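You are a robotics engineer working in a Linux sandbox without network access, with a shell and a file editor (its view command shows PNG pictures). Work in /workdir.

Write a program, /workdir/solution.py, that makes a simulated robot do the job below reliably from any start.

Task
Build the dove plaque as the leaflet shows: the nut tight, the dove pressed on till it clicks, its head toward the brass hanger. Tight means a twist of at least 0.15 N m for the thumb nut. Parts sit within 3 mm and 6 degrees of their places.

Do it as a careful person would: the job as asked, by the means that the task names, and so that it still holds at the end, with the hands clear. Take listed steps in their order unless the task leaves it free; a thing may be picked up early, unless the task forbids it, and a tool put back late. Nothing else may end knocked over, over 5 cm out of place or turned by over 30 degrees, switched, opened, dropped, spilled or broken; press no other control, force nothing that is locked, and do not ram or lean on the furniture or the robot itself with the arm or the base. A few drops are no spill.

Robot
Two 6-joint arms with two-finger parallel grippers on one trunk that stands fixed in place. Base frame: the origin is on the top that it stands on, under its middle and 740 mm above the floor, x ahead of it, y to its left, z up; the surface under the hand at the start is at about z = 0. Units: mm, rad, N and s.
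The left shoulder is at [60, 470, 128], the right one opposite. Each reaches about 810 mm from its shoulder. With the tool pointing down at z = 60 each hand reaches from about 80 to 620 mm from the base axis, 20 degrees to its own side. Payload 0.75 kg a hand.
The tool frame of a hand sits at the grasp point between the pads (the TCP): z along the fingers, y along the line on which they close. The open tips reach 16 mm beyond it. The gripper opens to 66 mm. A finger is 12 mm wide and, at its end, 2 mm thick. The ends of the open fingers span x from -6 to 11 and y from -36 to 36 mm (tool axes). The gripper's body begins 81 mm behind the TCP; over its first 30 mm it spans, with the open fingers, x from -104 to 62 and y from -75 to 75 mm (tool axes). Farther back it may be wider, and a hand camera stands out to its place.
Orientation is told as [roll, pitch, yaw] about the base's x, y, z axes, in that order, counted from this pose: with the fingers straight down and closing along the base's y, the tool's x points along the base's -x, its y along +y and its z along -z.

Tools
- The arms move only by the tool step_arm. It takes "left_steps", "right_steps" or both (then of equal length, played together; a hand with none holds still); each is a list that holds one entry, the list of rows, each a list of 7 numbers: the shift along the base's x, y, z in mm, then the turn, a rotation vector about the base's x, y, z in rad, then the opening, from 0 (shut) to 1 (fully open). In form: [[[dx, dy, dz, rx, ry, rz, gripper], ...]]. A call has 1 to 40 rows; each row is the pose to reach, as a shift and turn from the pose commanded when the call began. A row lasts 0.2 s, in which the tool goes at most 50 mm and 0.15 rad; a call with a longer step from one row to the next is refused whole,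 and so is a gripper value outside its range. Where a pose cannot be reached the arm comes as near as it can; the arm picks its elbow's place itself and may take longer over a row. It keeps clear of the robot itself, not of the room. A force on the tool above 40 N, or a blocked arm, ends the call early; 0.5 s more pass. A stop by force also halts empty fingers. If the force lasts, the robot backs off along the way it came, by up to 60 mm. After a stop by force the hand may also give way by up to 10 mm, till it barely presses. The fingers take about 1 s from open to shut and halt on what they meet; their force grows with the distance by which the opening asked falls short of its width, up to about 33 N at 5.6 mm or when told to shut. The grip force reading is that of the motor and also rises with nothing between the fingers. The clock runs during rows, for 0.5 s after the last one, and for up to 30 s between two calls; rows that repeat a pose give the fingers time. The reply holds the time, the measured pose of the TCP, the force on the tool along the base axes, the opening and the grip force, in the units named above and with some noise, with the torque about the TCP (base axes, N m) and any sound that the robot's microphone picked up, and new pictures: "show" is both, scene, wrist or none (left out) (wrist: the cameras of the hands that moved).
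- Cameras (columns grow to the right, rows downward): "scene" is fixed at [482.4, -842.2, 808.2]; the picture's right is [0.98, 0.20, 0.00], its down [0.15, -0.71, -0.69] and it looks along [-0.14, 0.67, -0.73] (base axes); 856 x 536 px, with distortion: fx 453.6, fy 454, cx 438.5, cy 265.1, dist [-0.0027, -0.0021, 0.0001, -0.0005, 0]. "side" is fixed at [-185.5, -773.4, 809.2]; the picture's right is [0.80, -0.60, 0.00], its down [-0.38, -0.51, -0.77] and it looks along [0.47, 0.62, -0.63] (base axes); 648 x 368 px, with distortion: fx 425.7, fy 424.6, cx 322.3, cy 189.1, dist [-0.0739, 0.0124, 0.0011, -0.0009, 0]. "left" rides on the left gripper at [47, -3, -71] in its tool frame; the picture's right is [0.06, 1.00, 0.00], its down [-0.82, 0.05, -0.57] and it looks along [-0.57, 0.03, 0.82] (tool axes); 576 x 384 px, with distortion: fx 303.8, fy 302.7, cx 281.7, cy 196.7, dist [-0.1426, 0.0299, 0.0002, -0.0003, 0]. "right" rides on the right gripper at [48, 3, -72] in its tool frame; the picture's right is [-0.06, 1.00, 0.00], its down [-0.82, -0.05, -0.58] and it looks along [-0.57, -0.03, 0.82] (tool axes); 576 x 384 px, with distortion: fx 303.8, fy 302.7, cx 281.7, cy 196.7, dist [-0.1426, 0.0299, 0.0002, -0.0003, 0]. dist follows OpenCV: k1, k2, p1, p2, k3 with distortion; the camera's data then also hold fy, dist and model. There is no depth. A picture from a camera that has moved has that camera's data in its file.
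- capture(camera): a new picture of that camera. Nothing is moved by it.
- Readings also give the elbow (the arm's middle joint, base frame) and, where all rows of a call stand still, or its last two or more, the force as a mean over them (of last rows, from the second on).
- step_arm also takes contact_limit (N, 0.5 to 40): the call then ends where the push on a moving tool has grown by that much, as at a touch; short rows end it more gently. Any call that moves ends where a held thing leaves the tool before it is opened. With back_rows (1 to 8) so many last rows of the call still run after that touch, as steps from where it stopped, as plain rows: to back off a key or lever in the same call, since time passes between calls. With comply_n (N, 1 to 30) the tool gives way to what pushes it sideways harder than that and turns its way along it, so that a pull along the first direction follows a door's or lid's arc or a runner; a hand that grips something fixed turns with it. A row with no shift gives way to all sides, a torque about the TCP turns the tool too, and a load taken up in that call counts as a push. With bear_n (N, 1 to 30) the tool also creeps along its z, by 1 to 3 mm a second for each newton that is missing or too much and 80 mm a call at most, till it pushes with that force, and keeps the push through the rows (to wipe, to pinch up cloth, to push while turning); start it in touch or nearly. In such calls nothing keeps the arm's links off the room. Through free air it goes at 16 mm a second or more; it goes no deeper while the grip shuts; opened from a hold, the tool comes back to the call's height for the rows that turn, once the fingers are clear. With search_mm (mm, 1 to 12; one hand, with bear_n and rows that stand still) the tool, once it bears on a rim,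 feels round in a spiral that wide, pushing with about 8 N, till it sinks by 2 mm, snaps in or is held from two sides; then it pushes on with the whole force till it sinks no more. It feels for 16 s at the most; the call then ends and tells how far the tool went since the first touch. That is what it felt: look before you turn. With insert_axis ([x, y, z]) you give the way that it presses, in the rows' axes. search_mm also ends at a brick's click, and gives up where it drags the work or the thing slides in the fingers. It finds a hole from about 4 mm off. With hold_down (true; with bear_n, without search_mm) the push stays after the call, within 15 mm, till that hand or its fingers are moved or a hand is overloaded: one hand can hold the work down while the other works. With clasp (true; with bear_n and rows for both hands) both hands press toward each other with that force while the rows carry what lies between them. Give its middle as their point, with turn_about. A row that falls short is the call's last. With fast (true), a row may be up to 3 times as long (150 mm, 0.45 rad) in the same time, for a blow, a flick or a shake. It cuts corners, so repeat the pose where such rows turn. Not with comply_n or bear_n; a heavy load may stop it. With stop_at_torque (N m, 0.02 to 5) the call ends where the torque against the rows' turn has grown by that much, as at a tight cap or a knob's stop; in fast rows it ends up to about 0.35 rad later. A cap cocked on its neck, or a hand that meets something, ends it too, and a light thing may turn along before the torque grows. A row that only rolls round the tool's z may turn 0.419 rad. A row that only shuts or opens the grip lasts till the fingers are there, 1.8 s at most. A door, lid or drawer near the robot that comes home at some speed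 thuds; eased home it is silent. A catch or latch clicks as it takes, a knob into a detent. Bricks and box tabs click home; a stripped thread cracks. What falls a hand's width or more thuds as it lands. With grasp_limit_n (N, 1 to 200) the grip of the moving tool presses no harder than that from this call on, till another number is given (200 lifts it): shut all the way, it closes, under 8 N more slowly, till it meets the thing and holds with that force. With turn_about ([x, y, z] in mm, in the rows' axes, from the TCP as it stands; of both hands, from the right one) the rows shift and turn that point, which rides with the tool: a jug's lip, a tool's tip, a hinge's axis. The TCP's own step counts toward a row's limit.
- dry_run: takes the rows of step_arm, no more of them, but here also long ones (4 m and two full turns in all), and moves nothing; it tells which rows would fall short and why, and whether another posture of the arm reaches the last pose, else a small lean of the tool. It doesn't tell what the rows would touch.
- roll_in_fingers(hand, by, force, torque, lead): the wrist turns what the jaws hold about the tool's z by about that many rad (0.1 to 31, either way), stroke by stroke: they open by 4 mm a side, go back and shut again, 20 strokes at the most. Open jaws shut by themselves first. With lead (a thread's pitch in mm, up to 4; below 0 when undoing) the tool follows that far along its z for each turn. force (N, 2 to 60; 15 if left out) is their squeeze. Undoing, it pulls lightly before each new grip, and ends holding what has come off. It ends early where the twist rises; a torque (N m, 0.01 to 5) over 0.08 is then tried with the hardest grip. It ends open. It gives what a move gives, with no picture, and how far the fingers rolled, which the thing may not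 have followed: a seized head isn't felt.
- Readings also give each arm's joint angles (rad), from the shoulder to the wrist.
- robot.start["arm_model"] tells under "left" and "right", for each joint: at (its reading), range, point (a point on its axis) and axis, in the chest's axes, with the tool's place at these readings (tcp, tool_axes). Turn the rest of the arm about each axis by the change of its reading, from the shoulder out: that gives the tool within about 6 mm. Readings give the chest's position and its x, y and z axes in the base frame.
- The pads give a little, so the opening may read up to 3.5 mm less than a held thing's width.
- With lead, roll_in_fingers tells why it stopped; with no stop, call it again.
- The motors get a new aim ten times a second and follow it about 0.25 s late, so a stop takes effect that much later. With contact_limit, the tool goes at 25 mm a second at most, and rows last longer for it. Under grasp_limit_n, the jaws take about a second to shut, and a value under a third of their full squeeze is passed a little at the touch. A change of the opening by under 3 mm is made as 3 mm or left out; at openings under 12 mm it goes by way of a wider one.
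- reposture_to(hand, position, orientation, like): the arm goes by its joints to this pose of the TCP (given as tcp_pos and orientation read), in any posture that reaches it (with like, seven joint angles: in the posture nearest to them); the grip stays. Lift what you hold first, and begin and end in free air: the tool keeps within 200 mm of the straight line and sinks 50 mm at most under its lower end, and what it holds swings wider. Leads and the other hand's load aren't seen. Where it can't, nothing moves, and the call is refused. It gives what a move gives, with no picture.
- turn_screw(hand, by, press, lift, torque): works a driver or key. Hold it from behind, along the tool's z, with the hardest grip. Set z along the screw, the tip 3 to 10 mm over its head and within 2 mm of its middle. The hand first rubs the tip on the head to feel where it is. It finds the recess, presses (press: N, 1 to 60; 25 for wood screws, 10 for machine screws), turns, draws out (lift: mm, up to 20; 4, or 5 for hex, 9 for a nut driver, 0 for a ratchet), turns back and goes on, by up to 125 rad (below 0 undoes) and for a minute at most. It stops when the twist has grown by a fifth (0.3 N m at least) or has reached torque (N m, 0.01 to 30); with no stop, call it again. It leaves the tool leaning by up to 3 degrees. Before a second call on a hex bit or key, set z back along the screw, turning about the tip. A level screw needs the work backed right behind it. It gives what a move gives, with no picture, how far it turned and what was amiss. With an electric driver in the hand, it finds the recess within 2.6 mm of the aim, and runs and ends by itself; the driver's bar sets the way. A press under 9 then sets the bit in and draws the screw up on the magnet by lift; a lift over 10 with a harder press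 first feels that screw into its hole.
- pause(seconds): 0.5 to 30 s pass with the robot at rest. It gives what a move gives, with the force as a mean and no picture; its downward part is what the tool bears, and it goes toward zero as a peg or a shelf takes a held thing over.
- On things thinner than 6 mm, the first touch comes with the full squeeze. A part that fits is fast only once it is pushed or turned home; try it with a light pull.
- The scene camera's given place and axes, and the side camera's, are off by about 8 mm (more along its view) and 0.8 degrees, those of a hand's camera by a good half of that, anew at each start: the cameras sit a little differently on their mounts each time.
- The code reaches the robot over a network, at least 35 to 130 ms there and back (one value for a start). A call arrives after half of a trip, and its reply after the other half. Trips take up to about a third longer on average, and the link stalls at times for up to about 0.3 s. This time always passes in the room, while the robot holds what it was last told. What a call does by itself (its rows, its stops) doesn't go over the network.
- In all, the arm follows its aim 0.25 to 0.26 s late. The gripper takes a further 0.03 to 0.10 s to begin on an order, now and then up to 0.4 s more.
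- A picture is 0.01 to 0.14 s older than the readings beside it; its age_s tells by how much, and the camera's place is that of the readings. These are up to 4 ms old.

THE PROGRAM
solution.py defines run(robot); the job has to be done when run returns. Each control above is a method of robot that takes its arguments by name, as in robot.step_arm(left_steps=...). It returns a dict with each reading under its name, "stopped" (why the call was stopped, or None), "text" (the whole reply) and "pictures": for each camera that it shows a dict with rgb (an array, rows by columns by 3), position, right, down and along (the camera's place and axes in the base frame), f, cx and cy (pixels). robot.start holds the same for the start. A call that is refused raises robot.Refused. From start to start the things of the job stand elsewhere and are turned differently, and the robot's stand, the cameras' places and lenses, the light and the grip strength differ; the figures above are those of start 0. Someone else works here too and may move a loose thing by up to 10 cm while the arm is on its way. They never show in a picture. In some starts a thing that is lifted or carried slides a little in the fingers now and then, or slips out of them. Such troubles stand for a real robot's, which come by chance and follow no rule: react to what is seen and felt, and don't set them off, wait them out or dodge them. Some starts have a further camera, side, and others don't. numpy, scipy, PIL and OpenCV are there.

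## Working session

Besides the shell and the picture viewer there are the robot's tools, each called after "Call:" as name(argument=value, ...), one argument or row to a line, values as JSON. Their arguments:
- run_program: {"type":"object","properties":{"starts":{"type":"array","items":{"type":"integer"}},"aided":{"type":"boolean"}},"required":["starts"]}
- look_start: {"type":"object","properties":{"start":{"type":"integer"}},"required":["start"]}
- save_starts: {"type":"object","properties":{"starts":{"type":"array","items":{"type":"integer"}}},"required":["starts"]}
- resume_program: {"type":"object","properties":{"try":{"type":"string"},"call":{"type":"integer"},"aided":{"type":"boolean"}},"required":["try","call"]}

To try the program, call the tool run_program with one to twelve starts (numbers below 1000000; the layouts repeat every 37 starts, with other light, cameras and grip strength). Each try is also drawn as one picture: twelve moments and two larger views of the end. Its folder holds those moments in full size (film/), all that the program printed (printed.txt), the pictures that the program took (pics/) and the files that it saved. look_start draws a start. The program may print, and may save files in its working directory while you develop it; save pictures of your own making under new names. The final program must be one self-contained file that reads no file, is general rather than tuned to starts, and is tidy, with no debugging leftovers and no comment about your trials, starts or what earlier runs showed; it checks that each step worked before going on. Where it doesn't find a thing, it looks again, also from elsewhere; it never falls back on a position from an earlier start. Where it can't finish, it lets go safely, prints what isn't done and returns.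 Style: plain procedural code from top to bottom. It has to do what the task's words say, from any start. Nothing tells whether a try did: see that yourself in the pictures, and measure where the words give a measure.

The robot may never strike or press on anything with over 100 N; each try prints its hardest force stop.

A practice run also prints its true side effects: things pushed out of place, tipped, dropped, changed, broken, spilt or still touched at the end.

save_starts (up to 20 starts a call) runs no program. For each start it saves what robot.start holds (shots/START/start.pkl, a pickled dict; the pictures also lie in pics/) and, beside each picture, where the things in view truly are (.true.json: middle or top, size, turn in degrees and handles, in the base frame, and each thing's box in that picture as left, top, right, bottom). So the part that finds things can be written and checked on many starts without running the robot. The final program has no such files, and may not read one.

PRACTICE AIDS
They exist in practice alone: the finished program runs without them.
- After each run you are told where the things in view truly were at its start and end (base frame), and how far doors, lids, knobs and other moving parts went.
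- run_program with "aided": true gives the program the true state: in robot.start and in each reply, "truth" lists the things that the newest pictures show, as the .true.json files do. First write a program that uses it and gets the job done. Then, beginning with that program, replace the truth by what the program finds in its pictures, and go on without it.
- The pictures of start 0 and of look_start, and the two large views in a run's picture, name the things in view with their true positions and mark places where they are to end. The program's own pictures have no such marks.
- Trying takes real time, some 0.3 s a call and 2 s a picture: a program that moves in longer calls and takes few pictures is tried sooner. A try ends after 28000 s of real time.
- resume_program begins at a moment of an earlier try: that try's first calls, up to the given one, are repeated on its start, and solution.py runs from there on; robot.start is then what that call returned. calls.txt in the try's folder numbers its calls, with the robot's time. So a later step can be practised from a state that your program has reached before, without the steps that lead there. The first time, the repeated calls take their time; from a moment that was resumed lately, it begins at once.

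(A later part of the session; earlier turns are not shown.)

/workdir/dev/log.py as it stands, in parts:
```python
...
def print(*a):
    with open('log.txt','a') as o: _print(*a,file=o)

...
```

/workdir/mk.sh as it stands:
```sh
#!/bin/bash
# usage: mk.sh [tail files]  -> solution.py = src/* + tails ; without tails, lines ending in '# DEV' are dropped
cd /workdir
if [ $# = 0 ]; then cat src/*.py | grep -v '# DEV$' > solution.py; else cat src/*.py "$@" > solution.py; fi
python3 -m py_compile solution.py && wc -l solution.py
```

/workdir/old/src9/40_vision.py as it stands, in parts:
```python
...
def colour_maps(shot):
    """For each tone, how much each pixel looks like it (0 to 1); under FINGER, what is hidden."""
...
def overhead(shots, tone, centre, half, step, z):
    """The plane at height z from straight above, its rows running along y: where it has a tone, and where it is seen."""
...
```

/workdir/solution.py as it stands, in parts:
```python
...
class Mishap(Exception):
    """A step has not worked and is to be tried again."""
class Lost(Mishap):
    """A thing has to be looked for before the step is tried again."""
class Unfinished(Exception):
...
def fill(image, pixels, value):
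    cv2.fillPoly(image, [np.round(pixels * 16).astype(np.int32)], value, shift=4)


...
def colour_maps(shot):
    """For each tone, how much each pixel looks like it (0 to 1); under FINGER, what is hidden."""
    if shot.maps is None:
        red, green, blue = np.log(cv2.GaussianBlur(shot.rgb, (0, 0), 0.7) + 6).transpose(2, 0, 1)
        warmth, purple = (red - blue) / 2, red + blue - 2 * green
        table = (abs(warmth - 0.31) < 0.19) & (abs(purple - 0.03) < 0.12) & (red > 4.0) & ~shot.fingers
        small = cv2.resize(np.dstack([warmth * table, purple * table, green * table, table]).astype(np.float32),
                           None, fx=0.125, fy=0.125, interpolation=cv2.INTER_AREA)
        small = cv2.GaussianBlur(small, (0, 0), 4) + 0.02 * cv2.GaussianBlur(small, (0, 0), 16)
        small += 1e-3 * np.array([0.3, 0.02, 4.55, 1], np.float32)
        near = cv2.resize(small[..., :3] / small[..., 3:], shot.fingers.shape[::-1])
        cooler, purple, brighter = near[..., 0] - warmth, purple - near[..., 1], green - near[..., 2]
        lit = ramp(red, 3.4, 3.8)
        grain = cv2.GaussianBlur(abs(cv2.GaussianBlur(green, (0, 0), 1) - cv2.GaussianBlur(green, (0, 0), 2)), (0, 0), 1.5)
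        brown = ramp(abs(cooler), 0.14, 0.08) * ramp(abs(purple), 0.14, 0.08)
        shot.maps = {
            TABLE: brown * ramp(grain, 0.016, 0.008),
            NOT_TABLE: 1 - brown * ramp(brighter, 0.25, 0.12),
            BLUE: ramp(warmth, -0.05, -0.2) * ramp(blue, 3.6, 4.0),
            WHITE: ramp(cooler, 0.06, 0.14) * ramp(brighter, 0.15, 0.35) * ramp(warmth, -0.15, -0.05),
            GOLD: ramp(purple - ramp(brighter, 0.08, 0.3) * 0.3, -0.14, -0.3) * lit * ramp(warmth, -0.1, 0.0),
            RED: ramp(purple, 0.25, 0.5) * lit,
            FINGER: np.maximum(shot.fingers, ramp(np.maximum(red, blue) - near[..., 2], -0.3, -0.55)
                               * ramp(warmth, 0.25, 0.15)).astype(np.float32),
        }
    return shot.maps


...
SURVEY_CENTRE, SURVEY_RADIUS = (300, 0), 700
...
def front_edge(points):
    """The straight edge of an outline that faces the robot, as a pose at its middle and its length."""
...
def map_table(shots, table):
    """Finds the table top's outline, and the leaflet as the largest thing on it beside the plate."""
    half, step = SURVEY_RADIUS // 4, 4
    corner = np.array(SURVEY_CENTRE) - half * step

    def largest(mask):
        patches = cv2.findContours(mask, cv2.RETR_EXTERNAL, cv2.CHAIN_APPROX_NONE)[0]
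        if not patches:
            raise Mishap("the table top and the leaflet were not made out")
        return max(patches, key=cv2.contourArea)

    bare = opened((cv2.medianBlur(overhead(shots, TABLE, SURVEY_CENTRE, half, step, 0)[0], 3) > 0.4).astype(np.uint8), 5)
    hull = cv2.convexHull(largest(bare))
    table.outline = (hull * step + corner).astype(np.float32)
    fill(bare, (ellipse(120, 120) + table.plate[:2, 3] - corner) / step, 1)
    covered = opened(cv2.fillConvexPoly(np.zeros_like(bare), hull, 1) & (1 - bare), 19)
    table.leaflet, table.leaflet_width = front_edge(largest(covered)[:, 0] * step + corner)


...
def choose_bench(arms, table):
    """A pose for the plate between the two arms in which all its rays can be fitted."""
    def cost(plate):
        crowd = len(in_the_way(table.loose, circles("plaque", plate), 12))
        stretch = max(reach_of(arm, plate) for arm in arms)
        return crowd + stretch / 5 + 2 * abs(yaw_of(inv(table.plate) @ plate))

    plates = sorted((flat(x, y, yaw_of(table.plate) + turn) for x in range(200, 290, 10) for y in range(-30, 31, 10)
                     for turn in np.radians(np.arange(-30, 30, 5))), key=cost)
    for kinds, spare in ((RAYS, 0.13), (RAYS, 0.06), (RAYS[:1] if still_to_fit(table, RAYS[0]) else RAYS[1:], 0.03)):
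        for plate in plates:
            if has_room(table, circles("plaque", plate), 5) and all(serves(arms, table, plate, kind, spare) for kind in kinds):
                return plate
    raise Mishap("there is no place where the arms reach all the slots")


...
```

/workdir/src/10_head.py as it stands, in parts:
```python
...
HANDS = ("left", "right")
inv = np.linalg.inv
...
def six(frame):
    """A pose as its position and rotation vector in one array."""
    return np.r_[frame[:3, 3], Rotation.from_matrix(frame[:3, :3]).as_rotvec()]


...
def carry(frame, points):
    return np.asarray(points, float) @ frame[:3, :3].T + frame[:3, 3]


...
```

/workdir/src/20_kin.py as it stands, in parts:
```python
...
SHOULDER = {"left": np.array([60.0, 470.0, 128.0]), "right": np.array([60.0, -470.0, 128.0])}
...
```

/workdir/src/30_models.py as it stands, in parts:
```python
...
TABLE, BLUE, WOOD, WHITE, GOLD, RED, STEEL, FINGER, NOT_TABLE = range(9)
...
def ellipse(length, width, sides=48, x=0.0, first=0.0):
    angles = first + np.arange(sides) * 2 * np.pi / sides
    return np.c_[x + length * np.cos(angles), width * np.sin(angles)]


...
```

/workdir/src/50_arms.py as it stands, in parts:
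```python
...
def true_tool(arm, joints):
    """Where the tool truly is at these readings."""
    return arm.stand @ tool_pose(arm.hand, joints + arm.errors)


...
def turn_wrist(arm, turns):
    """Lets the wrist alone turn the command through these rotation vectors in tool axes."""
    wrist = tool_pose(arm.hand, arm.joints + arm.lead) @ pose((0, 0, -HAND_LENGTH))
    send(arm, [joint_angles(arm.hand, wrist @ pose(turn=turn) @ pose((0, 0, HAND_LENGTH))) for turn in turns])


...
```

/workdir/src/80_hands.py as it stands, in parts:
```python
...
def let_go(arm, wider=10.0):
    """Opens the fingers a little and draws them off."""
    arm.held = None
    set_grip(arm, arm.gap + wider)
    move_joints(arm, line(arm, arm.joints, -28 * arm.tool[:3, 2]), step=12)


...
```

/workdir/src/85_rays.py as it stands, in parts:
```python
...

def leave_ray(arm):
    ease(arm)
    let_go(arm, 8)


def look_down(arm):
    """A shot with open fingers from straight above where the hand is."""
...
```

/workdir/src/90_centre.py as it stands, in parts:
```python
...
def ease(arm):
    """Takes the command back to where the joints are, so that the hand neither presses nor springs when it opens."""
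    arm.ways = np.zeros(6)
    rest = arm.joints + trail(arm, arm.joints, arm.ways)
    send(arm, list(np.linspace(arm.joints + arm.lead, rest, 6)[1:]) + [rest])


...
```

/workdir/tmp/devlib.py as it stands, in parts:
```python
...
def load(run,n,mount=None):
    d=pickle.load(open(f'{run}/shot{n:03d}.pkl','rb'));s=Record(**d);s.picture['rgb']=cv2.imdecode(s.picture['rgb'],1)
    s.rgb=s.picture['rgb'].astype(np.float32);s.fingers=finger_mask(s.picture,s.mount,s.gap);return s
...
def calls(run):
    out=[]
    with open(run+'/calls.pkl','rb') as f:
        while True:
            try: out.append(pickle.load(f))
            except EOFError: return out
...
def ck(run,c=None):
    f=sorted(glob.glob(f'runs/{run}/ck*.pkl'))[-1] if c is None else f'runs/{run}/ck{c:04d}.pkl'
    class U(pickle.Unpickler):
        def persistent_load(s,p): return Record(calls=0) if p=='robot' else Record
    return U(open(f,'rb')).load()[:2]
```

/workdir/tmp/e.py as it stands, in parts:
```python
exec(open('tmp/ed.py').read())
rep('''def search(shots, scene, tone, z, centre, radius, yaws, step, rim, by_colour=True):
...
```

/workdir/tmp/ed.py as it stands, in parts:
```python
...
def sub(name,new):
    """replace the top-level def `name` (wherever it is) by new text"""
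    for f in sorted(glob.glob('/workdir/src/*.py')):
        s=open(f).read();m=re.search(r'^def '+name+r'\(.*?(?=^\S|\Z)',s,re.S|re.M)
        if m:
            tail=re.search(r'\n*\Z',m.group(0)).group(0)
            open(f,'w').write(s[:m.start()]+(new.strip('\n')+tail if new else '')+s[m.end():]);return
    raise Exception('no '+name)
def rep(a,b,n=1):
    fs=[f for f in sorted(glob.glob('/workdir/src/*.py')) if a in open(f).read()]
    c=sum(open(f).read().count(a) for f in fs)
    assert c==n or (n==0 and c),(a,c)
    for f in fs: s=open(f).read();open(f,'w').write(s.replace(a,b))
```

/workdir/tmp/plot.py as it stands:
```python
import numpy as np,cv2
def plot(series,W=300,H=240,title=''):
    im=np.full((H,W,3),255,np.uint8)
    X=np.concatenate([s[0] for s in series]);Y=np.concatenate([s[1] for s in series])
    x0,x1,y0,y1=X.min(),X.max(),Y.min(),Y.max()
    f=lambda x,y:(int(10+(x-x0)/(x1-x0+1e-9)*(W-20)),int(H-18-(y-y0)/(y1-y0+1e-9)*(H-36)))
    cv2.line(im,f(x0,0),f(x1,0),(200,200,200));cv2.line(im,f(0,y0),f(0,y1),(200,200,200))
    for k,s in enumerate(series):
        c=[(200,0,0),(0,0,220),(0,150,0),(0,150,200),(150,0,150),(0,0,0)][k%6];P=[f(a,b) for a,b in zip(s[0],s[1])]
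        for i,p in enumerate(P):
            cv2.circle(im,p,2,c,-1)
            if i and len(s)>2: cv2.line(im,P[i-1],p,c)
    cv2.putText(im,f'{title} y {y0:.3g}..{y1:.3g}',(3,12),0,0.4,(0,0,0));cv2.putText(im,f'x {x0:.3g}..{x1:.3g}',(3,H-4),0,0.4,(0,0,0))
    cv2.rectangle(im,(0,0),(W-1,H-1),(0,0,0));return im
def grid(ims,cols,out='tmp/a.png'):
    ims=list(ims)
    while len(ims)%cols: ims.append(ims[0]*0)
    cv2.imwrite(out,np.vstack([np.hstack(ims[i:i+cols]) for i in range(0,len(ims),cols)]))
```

View /workdir/tmp/a.png

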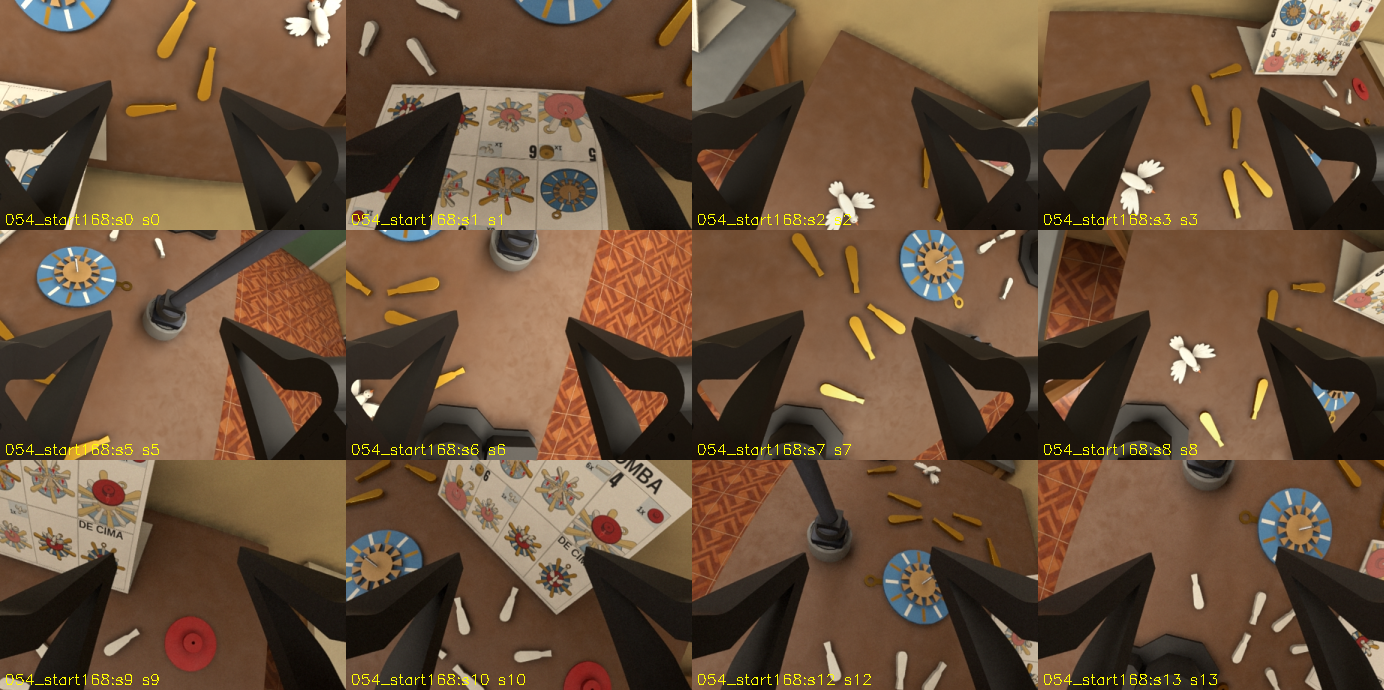

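```bash
cd /workdir; grep -n "def overhead" -A22 src/40_vision.py; cat > tmp/mt.py <<'E'
exec(open('/workdir/tmp/devlib.py').read())
run='runs/054_start168'
arms,table=ck('054_start168')
A={a.hand:a for a in arms}
shots=[load(run,n) for n in range(2,16)]
for s in shots:
    a=A[s.hand];s.camera=true_tool(a,s.joints)@a.mount
    red, green, blue = np.log(cv2.GaussianBlur(s.rgb, (0, 0), 0.7) + 6).transpose(2, 0, 1)
    warmth, purple = (red - blue) / 2, red + blue - 2 * green
    m=~s.fingers
    print(s.hand,np.percentile(warmth[m],[25,50,75]),np.percentile(purple[m],[25,50,75]),np.percentile(red[m],[25,50,75]))
o=overhead(shots, TABLE, SURVEY_CENTRE, 175, 4, 0)[0]
ims=[cv2.cvtColor((o*255).astype(np.uint8),cv2.COLOR_GRAY2BGR)]
for s in shots[::2]: ims.append(cv2.resize(cv2.cvtColor((colour_maps(s)[TABLE]*255).astype(np.uint8),cv2.COLOR_GRAY2BGR),(351,351)))
grid(ims,4)
E
python3 tmp/mt.py
```

```text
268:def overhead(shots, tone, centre, half, step, z):
269-    """The plane at height z from straight above, its rows running along y: where it has a tone, and where it is seen."""
270-    line = np.arange(-half, half + 1) * step
271-    x, y = np.meshgrid(centre[0] + line, centre[1] + line)
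272-    plane = np.dstack([x, y, np.full_like(x, z)])
273-    match, seen, weight = np.zeros((3, *x.shape), np.float32)
274-    for shot in shots:
275-        maps, points = colour_maps(shot), carry(inv(shot.camera), plane).astype(np.float32)
276-        pixels = project(shot.picture, points)
277-        shown = (1 - sample(maps[FINGER], pixels, outside=1)) * (points[..., 2] > 20)
278-        trust = shown * sharpness(shot, plane)
279-        match += trust * sample(maps[tone], pixels)
280-        weight += trust
281-        seen = np.maximum(seen, shown)
282-    return seen * match / (weight + 1e-6), seen
283-
284-
285-def template(scene, tone, yaw, half, step, rim):
286-    """A scene from above as two masks, each summing to 1: where a tone shows, and a rim round that."""
287-    image = np.zeros((2 * half + 1,) * 2, np.uint8)
288-    for part, frame in sorted(((part, frame) for model, frame in scene for part in model),
289-                              key=lambda entry: entry[0].top + entry[1][2, 3]):
290-        outline = carry(flat(0, 0, yaw) @ frame, np.insert(part.corners, 2, 0, axis=1))[:, :2]
left [0.29 0.3  0.35] [-0.24 -0.06 -0.01] [4.78 4.86 5.14]
left [0.28 0.32 0.37] [-0.07 -0.02  0.01] [4.79 4.85 4.98]
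left [0.26 0.3  0.35] [-0.04 -0.    0.01] [4.87 4.95 5.08]
left [0.25 0.29 0.35] [-0.01  0.01  0.02] [4.89 5.   5.11]
left [0.25 0.3  0.51] [-0.01  0.01  0.02] [4.97 5.14 5.22]
left [0.26 0.29 0.34] [-0.02  0.    0.02] [4.79 4.88 5.  ]
left [0.26 0.32 0.36] [-0.04 -0.    0.02] [4.74 4.85 4.96]
right [0.28 0.33 0.36] [-0.21 -0.05  0.01] [4.58 4.84 5.01]
right [0.12 0.31 0.36] [-0.06 -0.04  0.02] [4.56 4.76 5.17]
right [0.13 0.31 0.36] [-0.05 -0.    0.03] [4.58 4.71 4.91]
right [0.29 0.34 0.39] [-0.02  0.02  0.04] [4.57 4.7  4.86]
right [0.27 0.32 0.37] [-0.01  0.02  0.04] [4.62 4.78 4.94]
right [0.12 0.29 0.35] [-0.05  0.    0.03] [4.59 4.7  4.96]
right [0.27 0.32 0.37] [-0.05  0.    0.03] [4.46 4.59 4.68]
```

View /workdir/tmp/a.png

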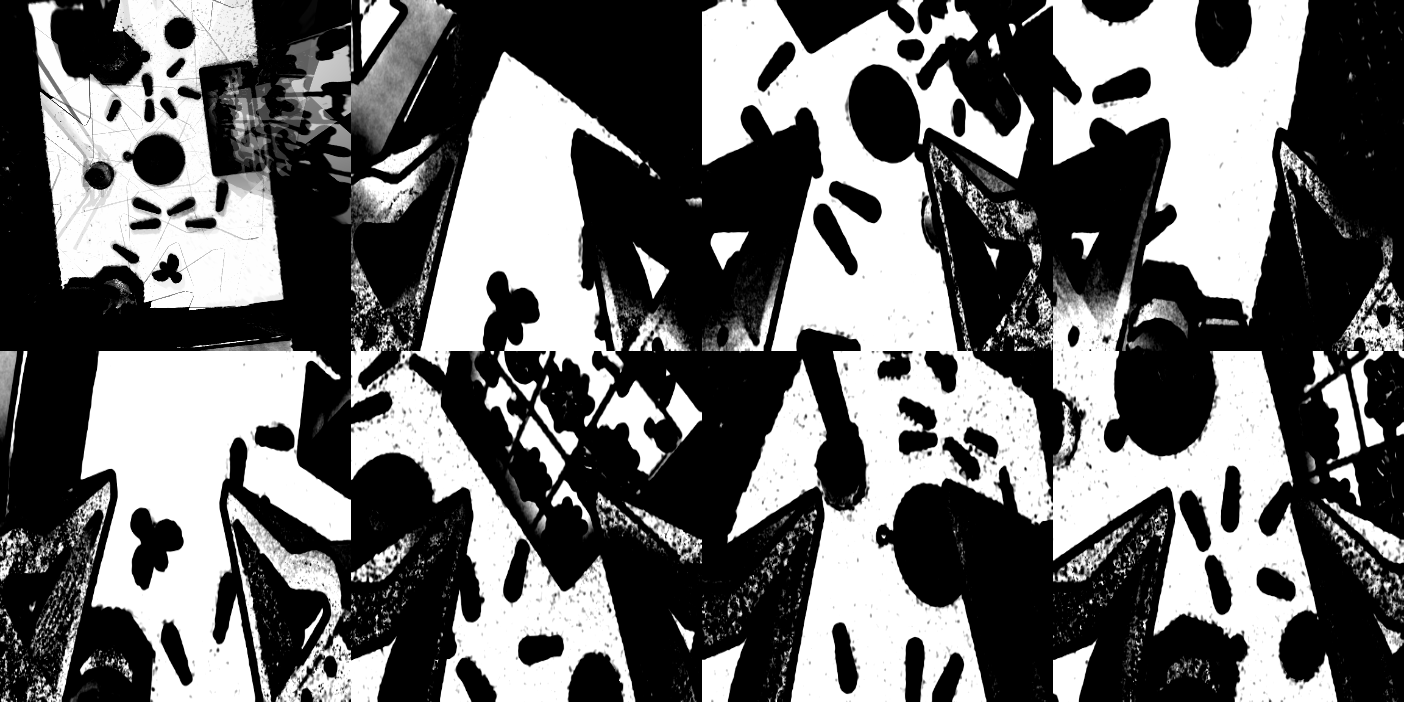

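```bash
cd /workdir; cat > tmp/mt2.py <<'E'
exec(open('/workdir/tmp/devlib.py').read())
import re,os
seen={}
for r in sorted(glob.glob('runs/0[3-5]*')):
    st=int(r.split('start')[1])
    if os.path.exists(r+'/ck0000.pkl') and len(glob.glob(r+'/ck*.pkl'))>1 and os.path.exists(r+'/shot015.pkl'): seen[st]=r
print(len(seen))
for st,r in sorted(seen.items()):
    out=[]
    for h in HANDS:
        W=[]
        for n in range(2,16):
            s=load(r,n)
            if s.hand!=h: continue
            red, green, blue = np.log(cv2.GaussianBlur(s.rgb, (0, 0), 0.7) + 6).transpose(2, 0, 1)
            warmth, purple = (red - blue) / 2, red + blue - 2 * green
            t = (abs(warmth - 0.31) < 0.19) & (abs(purple - 0.03) < 0.12) & (red > 4.0) & ~s.fingers
            med=np.median(warmth[t])
            paper=(green>np.median(green[t])+0.45)&(abs(purple)<0.12)&(warmth>-0.1)&(warmth<med-0.12)&~s.fingers
            W.append((med,(warmth[t]<med-0.14).mean(),np.median(warmth[paper]) if paper.sum()>2000 else np.nan,np.median(warmth[s.fingers&(green<4)])))
        W=np.array(W);out.append('%s med %.2f..%.2f excl %.2f paper %.2f fing %.2f'%(h[0],W[:,0].min(),W[:,0].max(),W[:,1].max(),np.nanmedian(W[:,2]),np.median(W[:,3])))
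    print(st,r[5:8],' | '.join(out))
E
python3 tmp/mt2.py 2>/dev/null
```

```text
43
3 035 l med 0.21..0.29 excl 0.01 paper 0.08 fing 0.29 | r med 0.26..0.32 excl 0.04 paper 0.06 fing 0.26
13 040 l med 0.32..0.37 excl 0.12 paper 0.13 fing 0.29 | r med 0.33..0.38 excl 0.18 paper 0.13 fing 0.32
14 038 l med 0.26..0.31 excl 0.02 paper 0.06 fing 0.16 | r med 0.27..0.31 excl 0.03 paper 0.05 fing 0.14
15 039 l med 0.27..0.31 excl 0.02 paper 0.01 fing 0.23 | r med 0.27..0.31 excl 0.04 paper 0.04 fing 0.16
16 040 l med 0.27..0.32 excl 0.01 paper 0.10 fing 0.22 | r med 0.31..0.35 excl 0.17 paper 0.13 fing 0.25
18 040 l med 0.24..0.29 excl 0.01 paper 0.03 fing 0.18 | r med 0.29..0.35 excl 0.04 paper 0.08 fing 0.22
19 040 l med 0.22..0.27 excl 0.01 paper 0.03 fing 0.16 | r med 0.21..0.26 excl 0.00 paper 0.03 fing 0.11
20 034 l med 0.24..0.31 excl 0.03 paper 0.06 fing 0.19 | r med 0.26..0.29 excl 0.01 paper 0.07 fing 0.15
23 034 l med 0.29..0.35 excl 0.05 paper 0.05 fing 0.34 | r med 0.29..0.35 excl 0.15 paper 0.11 fing 0.25
27 035 l med 0.24..0.31 excl 0.05 paper 0.09 fing 0.20 | r med 0.26..0.30 excl 0.03 paper 0.07 fing 0.15
30 034 l med 0.25..0.31 excl 0.09 paper 0.09 fing 0.32 | r med 0.25..0.30 excl 0.03 paper 0.05 fing 0.22
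34 045 l med 0.26..0.33 excl 0.04 paper 0.08 fing 0.28 | r med 0.24..0.31 excl 0.02 paper 0.09 fing 0.23
35 045 l med 0.22..0.28 excl 0.01 paper 0.00 fing 0.19 | r med 0.25..0.30 excl 0.02 paper 0.05 fing 0.15
36 045 l med 0.25..0.29 excl 0.02 paper 0.06 fing 0.13 | r med 0.30..0.35 excl 0.05 paper 0.10 fing 0.21
82 043 l med 0.20..0.25 excl 0.00 paper 0.04 fing 0.14 | r med 0.19..0.23 excl 0.00 paper 0.01 fing 0.09
94 043 l med 0.24..0.31 excl 0.03 paper 0.06 fing 0.17 | r med 0.23..0.27 excl 0.01 paper 0.05 fing 0.12
96 043 l med 0.19..0.23 excl 0.00 paper 0.00 fing 0.14 | r med 0.18..0.22 excl 0.00 paper 0.00 fing 0.08
97 043 l med 0.23..0.27 excl 0.00 paper 0.05 fing 0.17 | r med 0.21..0.26 excl 0.00 paper 0.05 fing 0.12
98 043 l med 0.27..0.33 excl 0.04 paper 0.08 fing 0.18 | r med 0.27..0.31 excl 0.03 paper 0.07 fing 0.15
99 043 l med 0.20..0.25 excl 0.00 paper -0.01 fing 0.10 | r med 0.30..0.34 excl 0.08 paper 0.04 fing 0.20
100 043 l med 0.26..0.30 excl 0.01 paper 0.05 fing 0.13 | r med 0.30..0.35 excl 0.05 paper 0.10 fing 0.17
102 045 l med 0.28..0.32 excl 0.02 paper 0.08 fing 0.16 | r med 0.31..0.35 excl 0.07 paper 0.12 fing 0.20
103 043 l med 0.26..0.30 excl 0.01 paper 0.06 fing 0.15 | r med 0.29..0.33 excl 0.06 paper 0.10 fing 0.18
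105 043 l med 0.30..0.35 excl 0.05 paper 0.06 fing 0.33 | r med 0.29..0.36 excl 0.05 paper 0.14 fing 0.26
106 043 l med 0.26..0.31 excl 0.03 paper 0.04 fing 0.21 | r med 0.26..0.30 excl 0.02 paper 0.04 fing 0.17
111 045 l med 0.29..0.37 excl 0.22 paper 0.15 fing 0.33 | r med 0.32..0.40 excl 0.16 paper 0.12 fing 0.36
112 045 l med 0.28..0.32 excl 0.05 paper 0.08 fing 0.18 | r med 0.29..0.33 excl 0.05 paper 0.08 fing 0.18
113 045 l med 0.24..0.29 excl 0.01 paper 0.04 fing 0.14 | r med 0.28..0.32 excl 0.03 paper 0.07 fing 0.17
114 045 l med 0.19..0.26 excl 0.00 paper 0.03 fing 0.22 | r med 0.33..0.38 excl 0.13 paper 0.13 fing 0.34
115 045 l med 0.28..0.32 excl 0.03 paper 0.06 fing 0.24 | r med 0.29..0.34 excl 0.08 paper 0.10 fing 0.21
116 045 l med 0.26..0.30 excl 0.01 paper 0.04 fing 0.24 | r med 0.28..0.36 excl 0.12 paper 0.08 fing 0.26
117 045 l med 0.27..0.31 excl 0.02 paper 0.08 fing 0.18 | r med 0.28..0.31 excl 0.06 paper 0.08 fing 0.17
138 045 l med 0.22..0.29 excl 0.02 paper 0.07 fing 0.19 | r med 0.29..0.34 excl 0.09 paper 0.11 fing 0.20
151 054 l med 0.24..0.29 excl 0.01 paper 0.03 fing 0.17 | r med 0.32..0.36 excl 0.06 paper 0.03 fing 0.23
157 054 l med 0.20..0.25 excl 0.00 paper 0.03 fing 0.13 | r med 0.22..0.27 excl 0.00 paper 0.04 fing 0.12
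160 054 l med 0.26..0.30 excl 0.01 paper 0.06 fing 0.16 | r med 0.27..0.30 excl 0.03 paper 0.07 fing 0.15
168 054 l med 0.28..0.34 excl 0.02 paper 0.09 fing 0.20 | r med 0.32..0.35 excl 0.18 paper 0.12 fing 0.19
169 054 l med 0.27..0.32 excl 0.03 paper 0.08 fing 0.31 | r med 0.28..0.34 excl 0.04 paper 0.10 fing 0.22
171 054 l med 0.24..0.30 excl 0.05 paper 0.04 fing 0.33 | r med 0.22..0.30 excl 0.02 paper 0.05 fing 0.18
173 054 l med 0.24..0.28 excl 0.01 paper 0.04 fing 0.11 | r med 0.25..0.30 excl 0.01 paper 0.05 fing 0.12
175 054 l med 0.20..0.27 excl 0.01 paper 0.07 fing 0.18 | r med 0.21..0.31 excl 0.04 paper 0.08 fing 0.18
178 054 l med 0.26..0.30 excl 0.01 paper 0.04 fing 0.13 | r med 0.29..0.32 excl 0.03 paper 0.08 fing 0.15
188 054 l med 0.25..0.30 excl 0.01 paper 0.05 fing 0.15 | r med 0.28..0.32 excl 0.02 paper 0.06 fing 0.16
```

```bash
cd /workdir; cp -r src old/src10; cat tmp/ed.py; python3 - <<'E'
exec(open('tmp/ed.py').read())
rep('''(red > 4.0) & ~shot.fingers
''','''(red > 4.0) & ~shot.fingers
        table &= warmth > np.median(np.append(warmth[table], 0.31)) - 0.13
''',1)
rep('''    fill(bare, (ellipse(120, 120) + table.plate[:2, 3] - corner) / step, 1)
''','''    for centre, radius in [(table.plate[:2, 3], 120)] + [(SHOULDER[hand][:2] - (80, 0), 240) for hand in HANDS]:
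        fill(bare, (ellipse(radius, radius) + centre - corner) / step, 1)
''',1)
rep('the largest thing on it beside the plate."""','the largest thing on it beside the plate and the arms."""',1)
sub('leave_ray','''def leave_ray(arm):
    """Lets go of a seated ray with the wrist leaning toward the slot's end, so that the parting fingers do not draw it out."""
    ease(arm)
    turn_wrist(arm, [(0, 0.005, 0), (0, 0.011, 0)])
    let_go(arm, 8)
''')
E
grep -n "SHOULDER *=" src/*.py; cat > tmp/mt3.py <<'E'
exec(open('/workdir/tmp/devlib.py').read())
import re,os
seen={}
for r in sorted(glob.glob('runs/0[3-9]*')):
    st=int(r.split('start')[1])
    if os.path.exists(r+'/ck0000.pkl') and len(glob.glob(r+'/ck*.pkl'))>1 and os.path.exists(r+'/shot015.pkl'): seen[st]=r
for st,r in sorted(seen.items()):
    c=int(sorted(glob.glob(r+'/ck*.pkl'))[1][-8:-4]);arms,table=ck(r[5:],c);A={a.hand:a for a in arms}
    st0=calls(r)[0][2]
    shots=[load(r,n) for n in range(2,16)]
    for s in shots: a=A[s.hand];s.camera=true_tool(a,s.joints)@a.mount
    old=six(table.leaflet),table.leaflet_width
    map_table(shots,table)
    tr=[t for s in shots for t in (s.truth or []) if 'leaf' in t['name']]
    print(st,'old',old[0][[0,1,5]],'%.0f'%old[1],'new',six(table.leaflet)[[0,1,5]],'%.0f'%table.leaflet_width,(carry(inv(table.leaflet),np.array(tr[0]['centre'],float))[:2],tr[0]['yaw'],tr[0]['size']) if tr else '', 'area %.2f'%(cv2.contourArea(table.outline)/1e6))
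E
python3 tmp/mt3.py
```

```text
import re,glob
def sub(name,new):
    """replace the top-level def `name` (wherever it is) by new text"""
    for f in sorted(glob.glob('/workdir/src/*.py')):
        s=open(f).read();m=re.search(r'^def '+name+r'\(.*?(?=^\S|\Z)',s,re.S|re.M)
        if m:
            tail=re.search(r'\n*\Z',m.group(0)).group(0)
            open(f,'w').write(s[:m.start()]+(new.strip('\n')+tail if new else '')+s[m.end():]);return
    raise Exception('no '+name)
def rep(a,b,n=1):
    fs=[f for f in sorted(glob.glob('/workdir/src/*.py')) if a in open(f).read()]
    c=sum(open(f).read().count(a) for f in fs)
    assert c==n or (n==0 and c),(a,c)
    for f in fs: s=open(f).read();open(f,'w').write(s.replace(a,b))
src/20_kin.py:3:SHOULDER = {"left": np.array([60.0, 470.0, 128.0]), "right": np.array([60.0, -470.0, 128.0])}
3 old [519.71  54.71   0.21] 436 new [519.71  54.71   0.21] 436  area 1.13
13 old [546.35 -82.35   0.01] 436 new [546.35 -82.35   0.01] 436  area 1.06
14 old [575.06 -24.47  -0.11] 436 new [575.06 -24.47  -0.11] 436  area 1.08
15 old [540.09 -91.99  -0.26] 438 new [540.09 -91.99  -0.26] 438  area 1.10
16 old [525.87 -23.67   0.17] 436 new [525.87 -23.67   0.17] 436  area 1.10
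18 old [502.35   5.65   0.01] 436 new [502.35   5.65   0.01] 436  area 1.07
19 old [568.13 -11.06   0.15] 440 new [568.13 -11.06   0.15] 440  area 1.10
20 old [ 415.25 -213.01   -0.11] 451 new [ 423.22 -211.95   -0.13] 437  area 1.08
23 old [420.71 -89.18  -0.24] 437 new [ 468.54 -101.35   -0.25] 436  area 1.08
27 old [477.47  35.13  -0.14] 432 new [477.47  35.13  -0.14] 432  area 1.07
30 old [610.93 -69.08   0.07] 448 new [614.92 -68.45   0.07] 437  area 1.08
34 old [ 539.42 -202.08   -0.05] 441 new [ 539.42 -202.08   -0.05] 441  area 1.03
35 old [543.58  19.68   0.01] 432 new [543.58  19.68   0.01] 432  area 1.11
36 old [583.03 -79.02   0.03] 436 new [583.03 -79.02   0.03] 436  area 1.02
82 old [591.56  18.01  -0.18] 441 new [591.56  18.01  -0.18] 441  area 1.08
94 old [ 422.57 -209.86   -0.13] 441 new [ 422.57 -209.86   -0.13] 441  area 1.09
96 old [ 617.39 -114.96   -0.08] 437 new [ 617.39 -114.96   -0.08] 437  area 1.05
97 old [ 469.7  -101.88   -0.26] 435 new [ 469.7  -101.88   -0.26] 435  area 1.08
98 old [459.04 -14.38  -0.05] 433 new [459.04 -14.38  -0.05] 433  area 1.09
99 old [561.1  -73.89   0.06] 434 new [561.1  -73.89   0.06] 434  area 1.07
100 old [571.95 -12.53  -0.28] 440 new [571.95 -12.53  -0.28] 440  area 1.10
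102 old [ 644.72 -123.87    0.17] 444 new [ 644.72 -123.87    0.17] 444  area 1.08
103 old [ 513.76 -101.57   -0.21] 435 new [ 513.76 -101.57   -0.21] 435  area 1.08
105 old [ 482.25 -145.5    -0.07] 441 new [ 482.25 -145.5    -0.07] 441  area 1.05
106 old [ 570.89 -121.94    0.05] 441 new [ 570.89 -121.94    0.05] 441  area 1.08
111 old [566.83  65.5   -0.17] 449 new [567.84  67.59  -0.18] 445  area 1.06
112 old [581.24 -15.48   0.17] 436 new [581.24 -15.48   0.17] 436  area 1.11
113 old [527.1   30.79   0.16] 439 new [527.1   30.79   0.16] 439  area 1.12
114 old [517.84  54.43   0.22] 437 new [518.18  54.95   0.22] 436  area 1.11
115 old [ 529.21 -145.18   -0.18] 440 new [ 529.21 -145.18   -0.18] 440  area 1.05
116 old [425.97   8.86  -0.53] 439 new [425.97   8.86  -0.53] 439  area 1.10
117 old [588.61 -45.92   0.06] 434 new [588.61 -45.92   0.06] 434  area 1.08
138 old [478.04  34.21  -0.14] 434 new [478.04  34.21  -0.14] 434  area 1.07
151 old [518.49  53.46   0.22] 435 new [518.49  53.46   0.22] 435  area 1.12
157 old [533.51  77.52   0.21] 439 new [533.51  77.52   0.21] 439  area 1.10
160 old [523.34 -30.05  -0.11] 438 new [523.34 -30.05  -0.11] 438  area 1.10
168 old [-176.23 -536.29   -0.26] 318 new [ 422.79 -208.15   -0.13] 445  area 1.07
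169 old [567.52 -82.5   -0.23] 442 new [567.52 -82.5   -0.23] 442  area 1.01
171 old [ 468.67 -100.34   -0.25] 434 new [ 468.67 -100.34   -0.25] 434  area 1.02
173 old [560.13 -73.95   0.06] 434 new [560.13 -73.95   0.06] 434  area 1.07
175 old [476.27  36.18  -0.13] 438 new [476.27  36.18  -0.13] 438  area 1.08
178 old [613.53 -66.35   0.06] 441 new [613.53 -66.35   0.06] 441  area 1.07
188 old [516.58  54.15   0.22] 439 new [516.58  54.15   0.22] 439  area 1.11
```

```bash
cd /workdir; python3 - <<'E'
exec(open('tmp/ed.py').read())
rep('''raise Mishap("there is no place where the arms reach all the slots")''','''raise Lost("there is no place where the arms reach all the slots")''',1)
rep('''    table.leaflet, table.leaflet_width = front_edge(largest(covered)[:, 0] * step + corner)
''','''    leaflet, width = front_edge(largest(covered)[:, 0] * step + corner)
    if not 350 < width < 600:
        raise Mishap("the leaflet was not made out")
    table.leaflet, table.leaflet_width = leaflet, width
''',1)
E
./mk.sh dev/log.py; python3 -c "import ast;ast.parse(open('solution.py').read())"
```

```text
2170 solution.py
```

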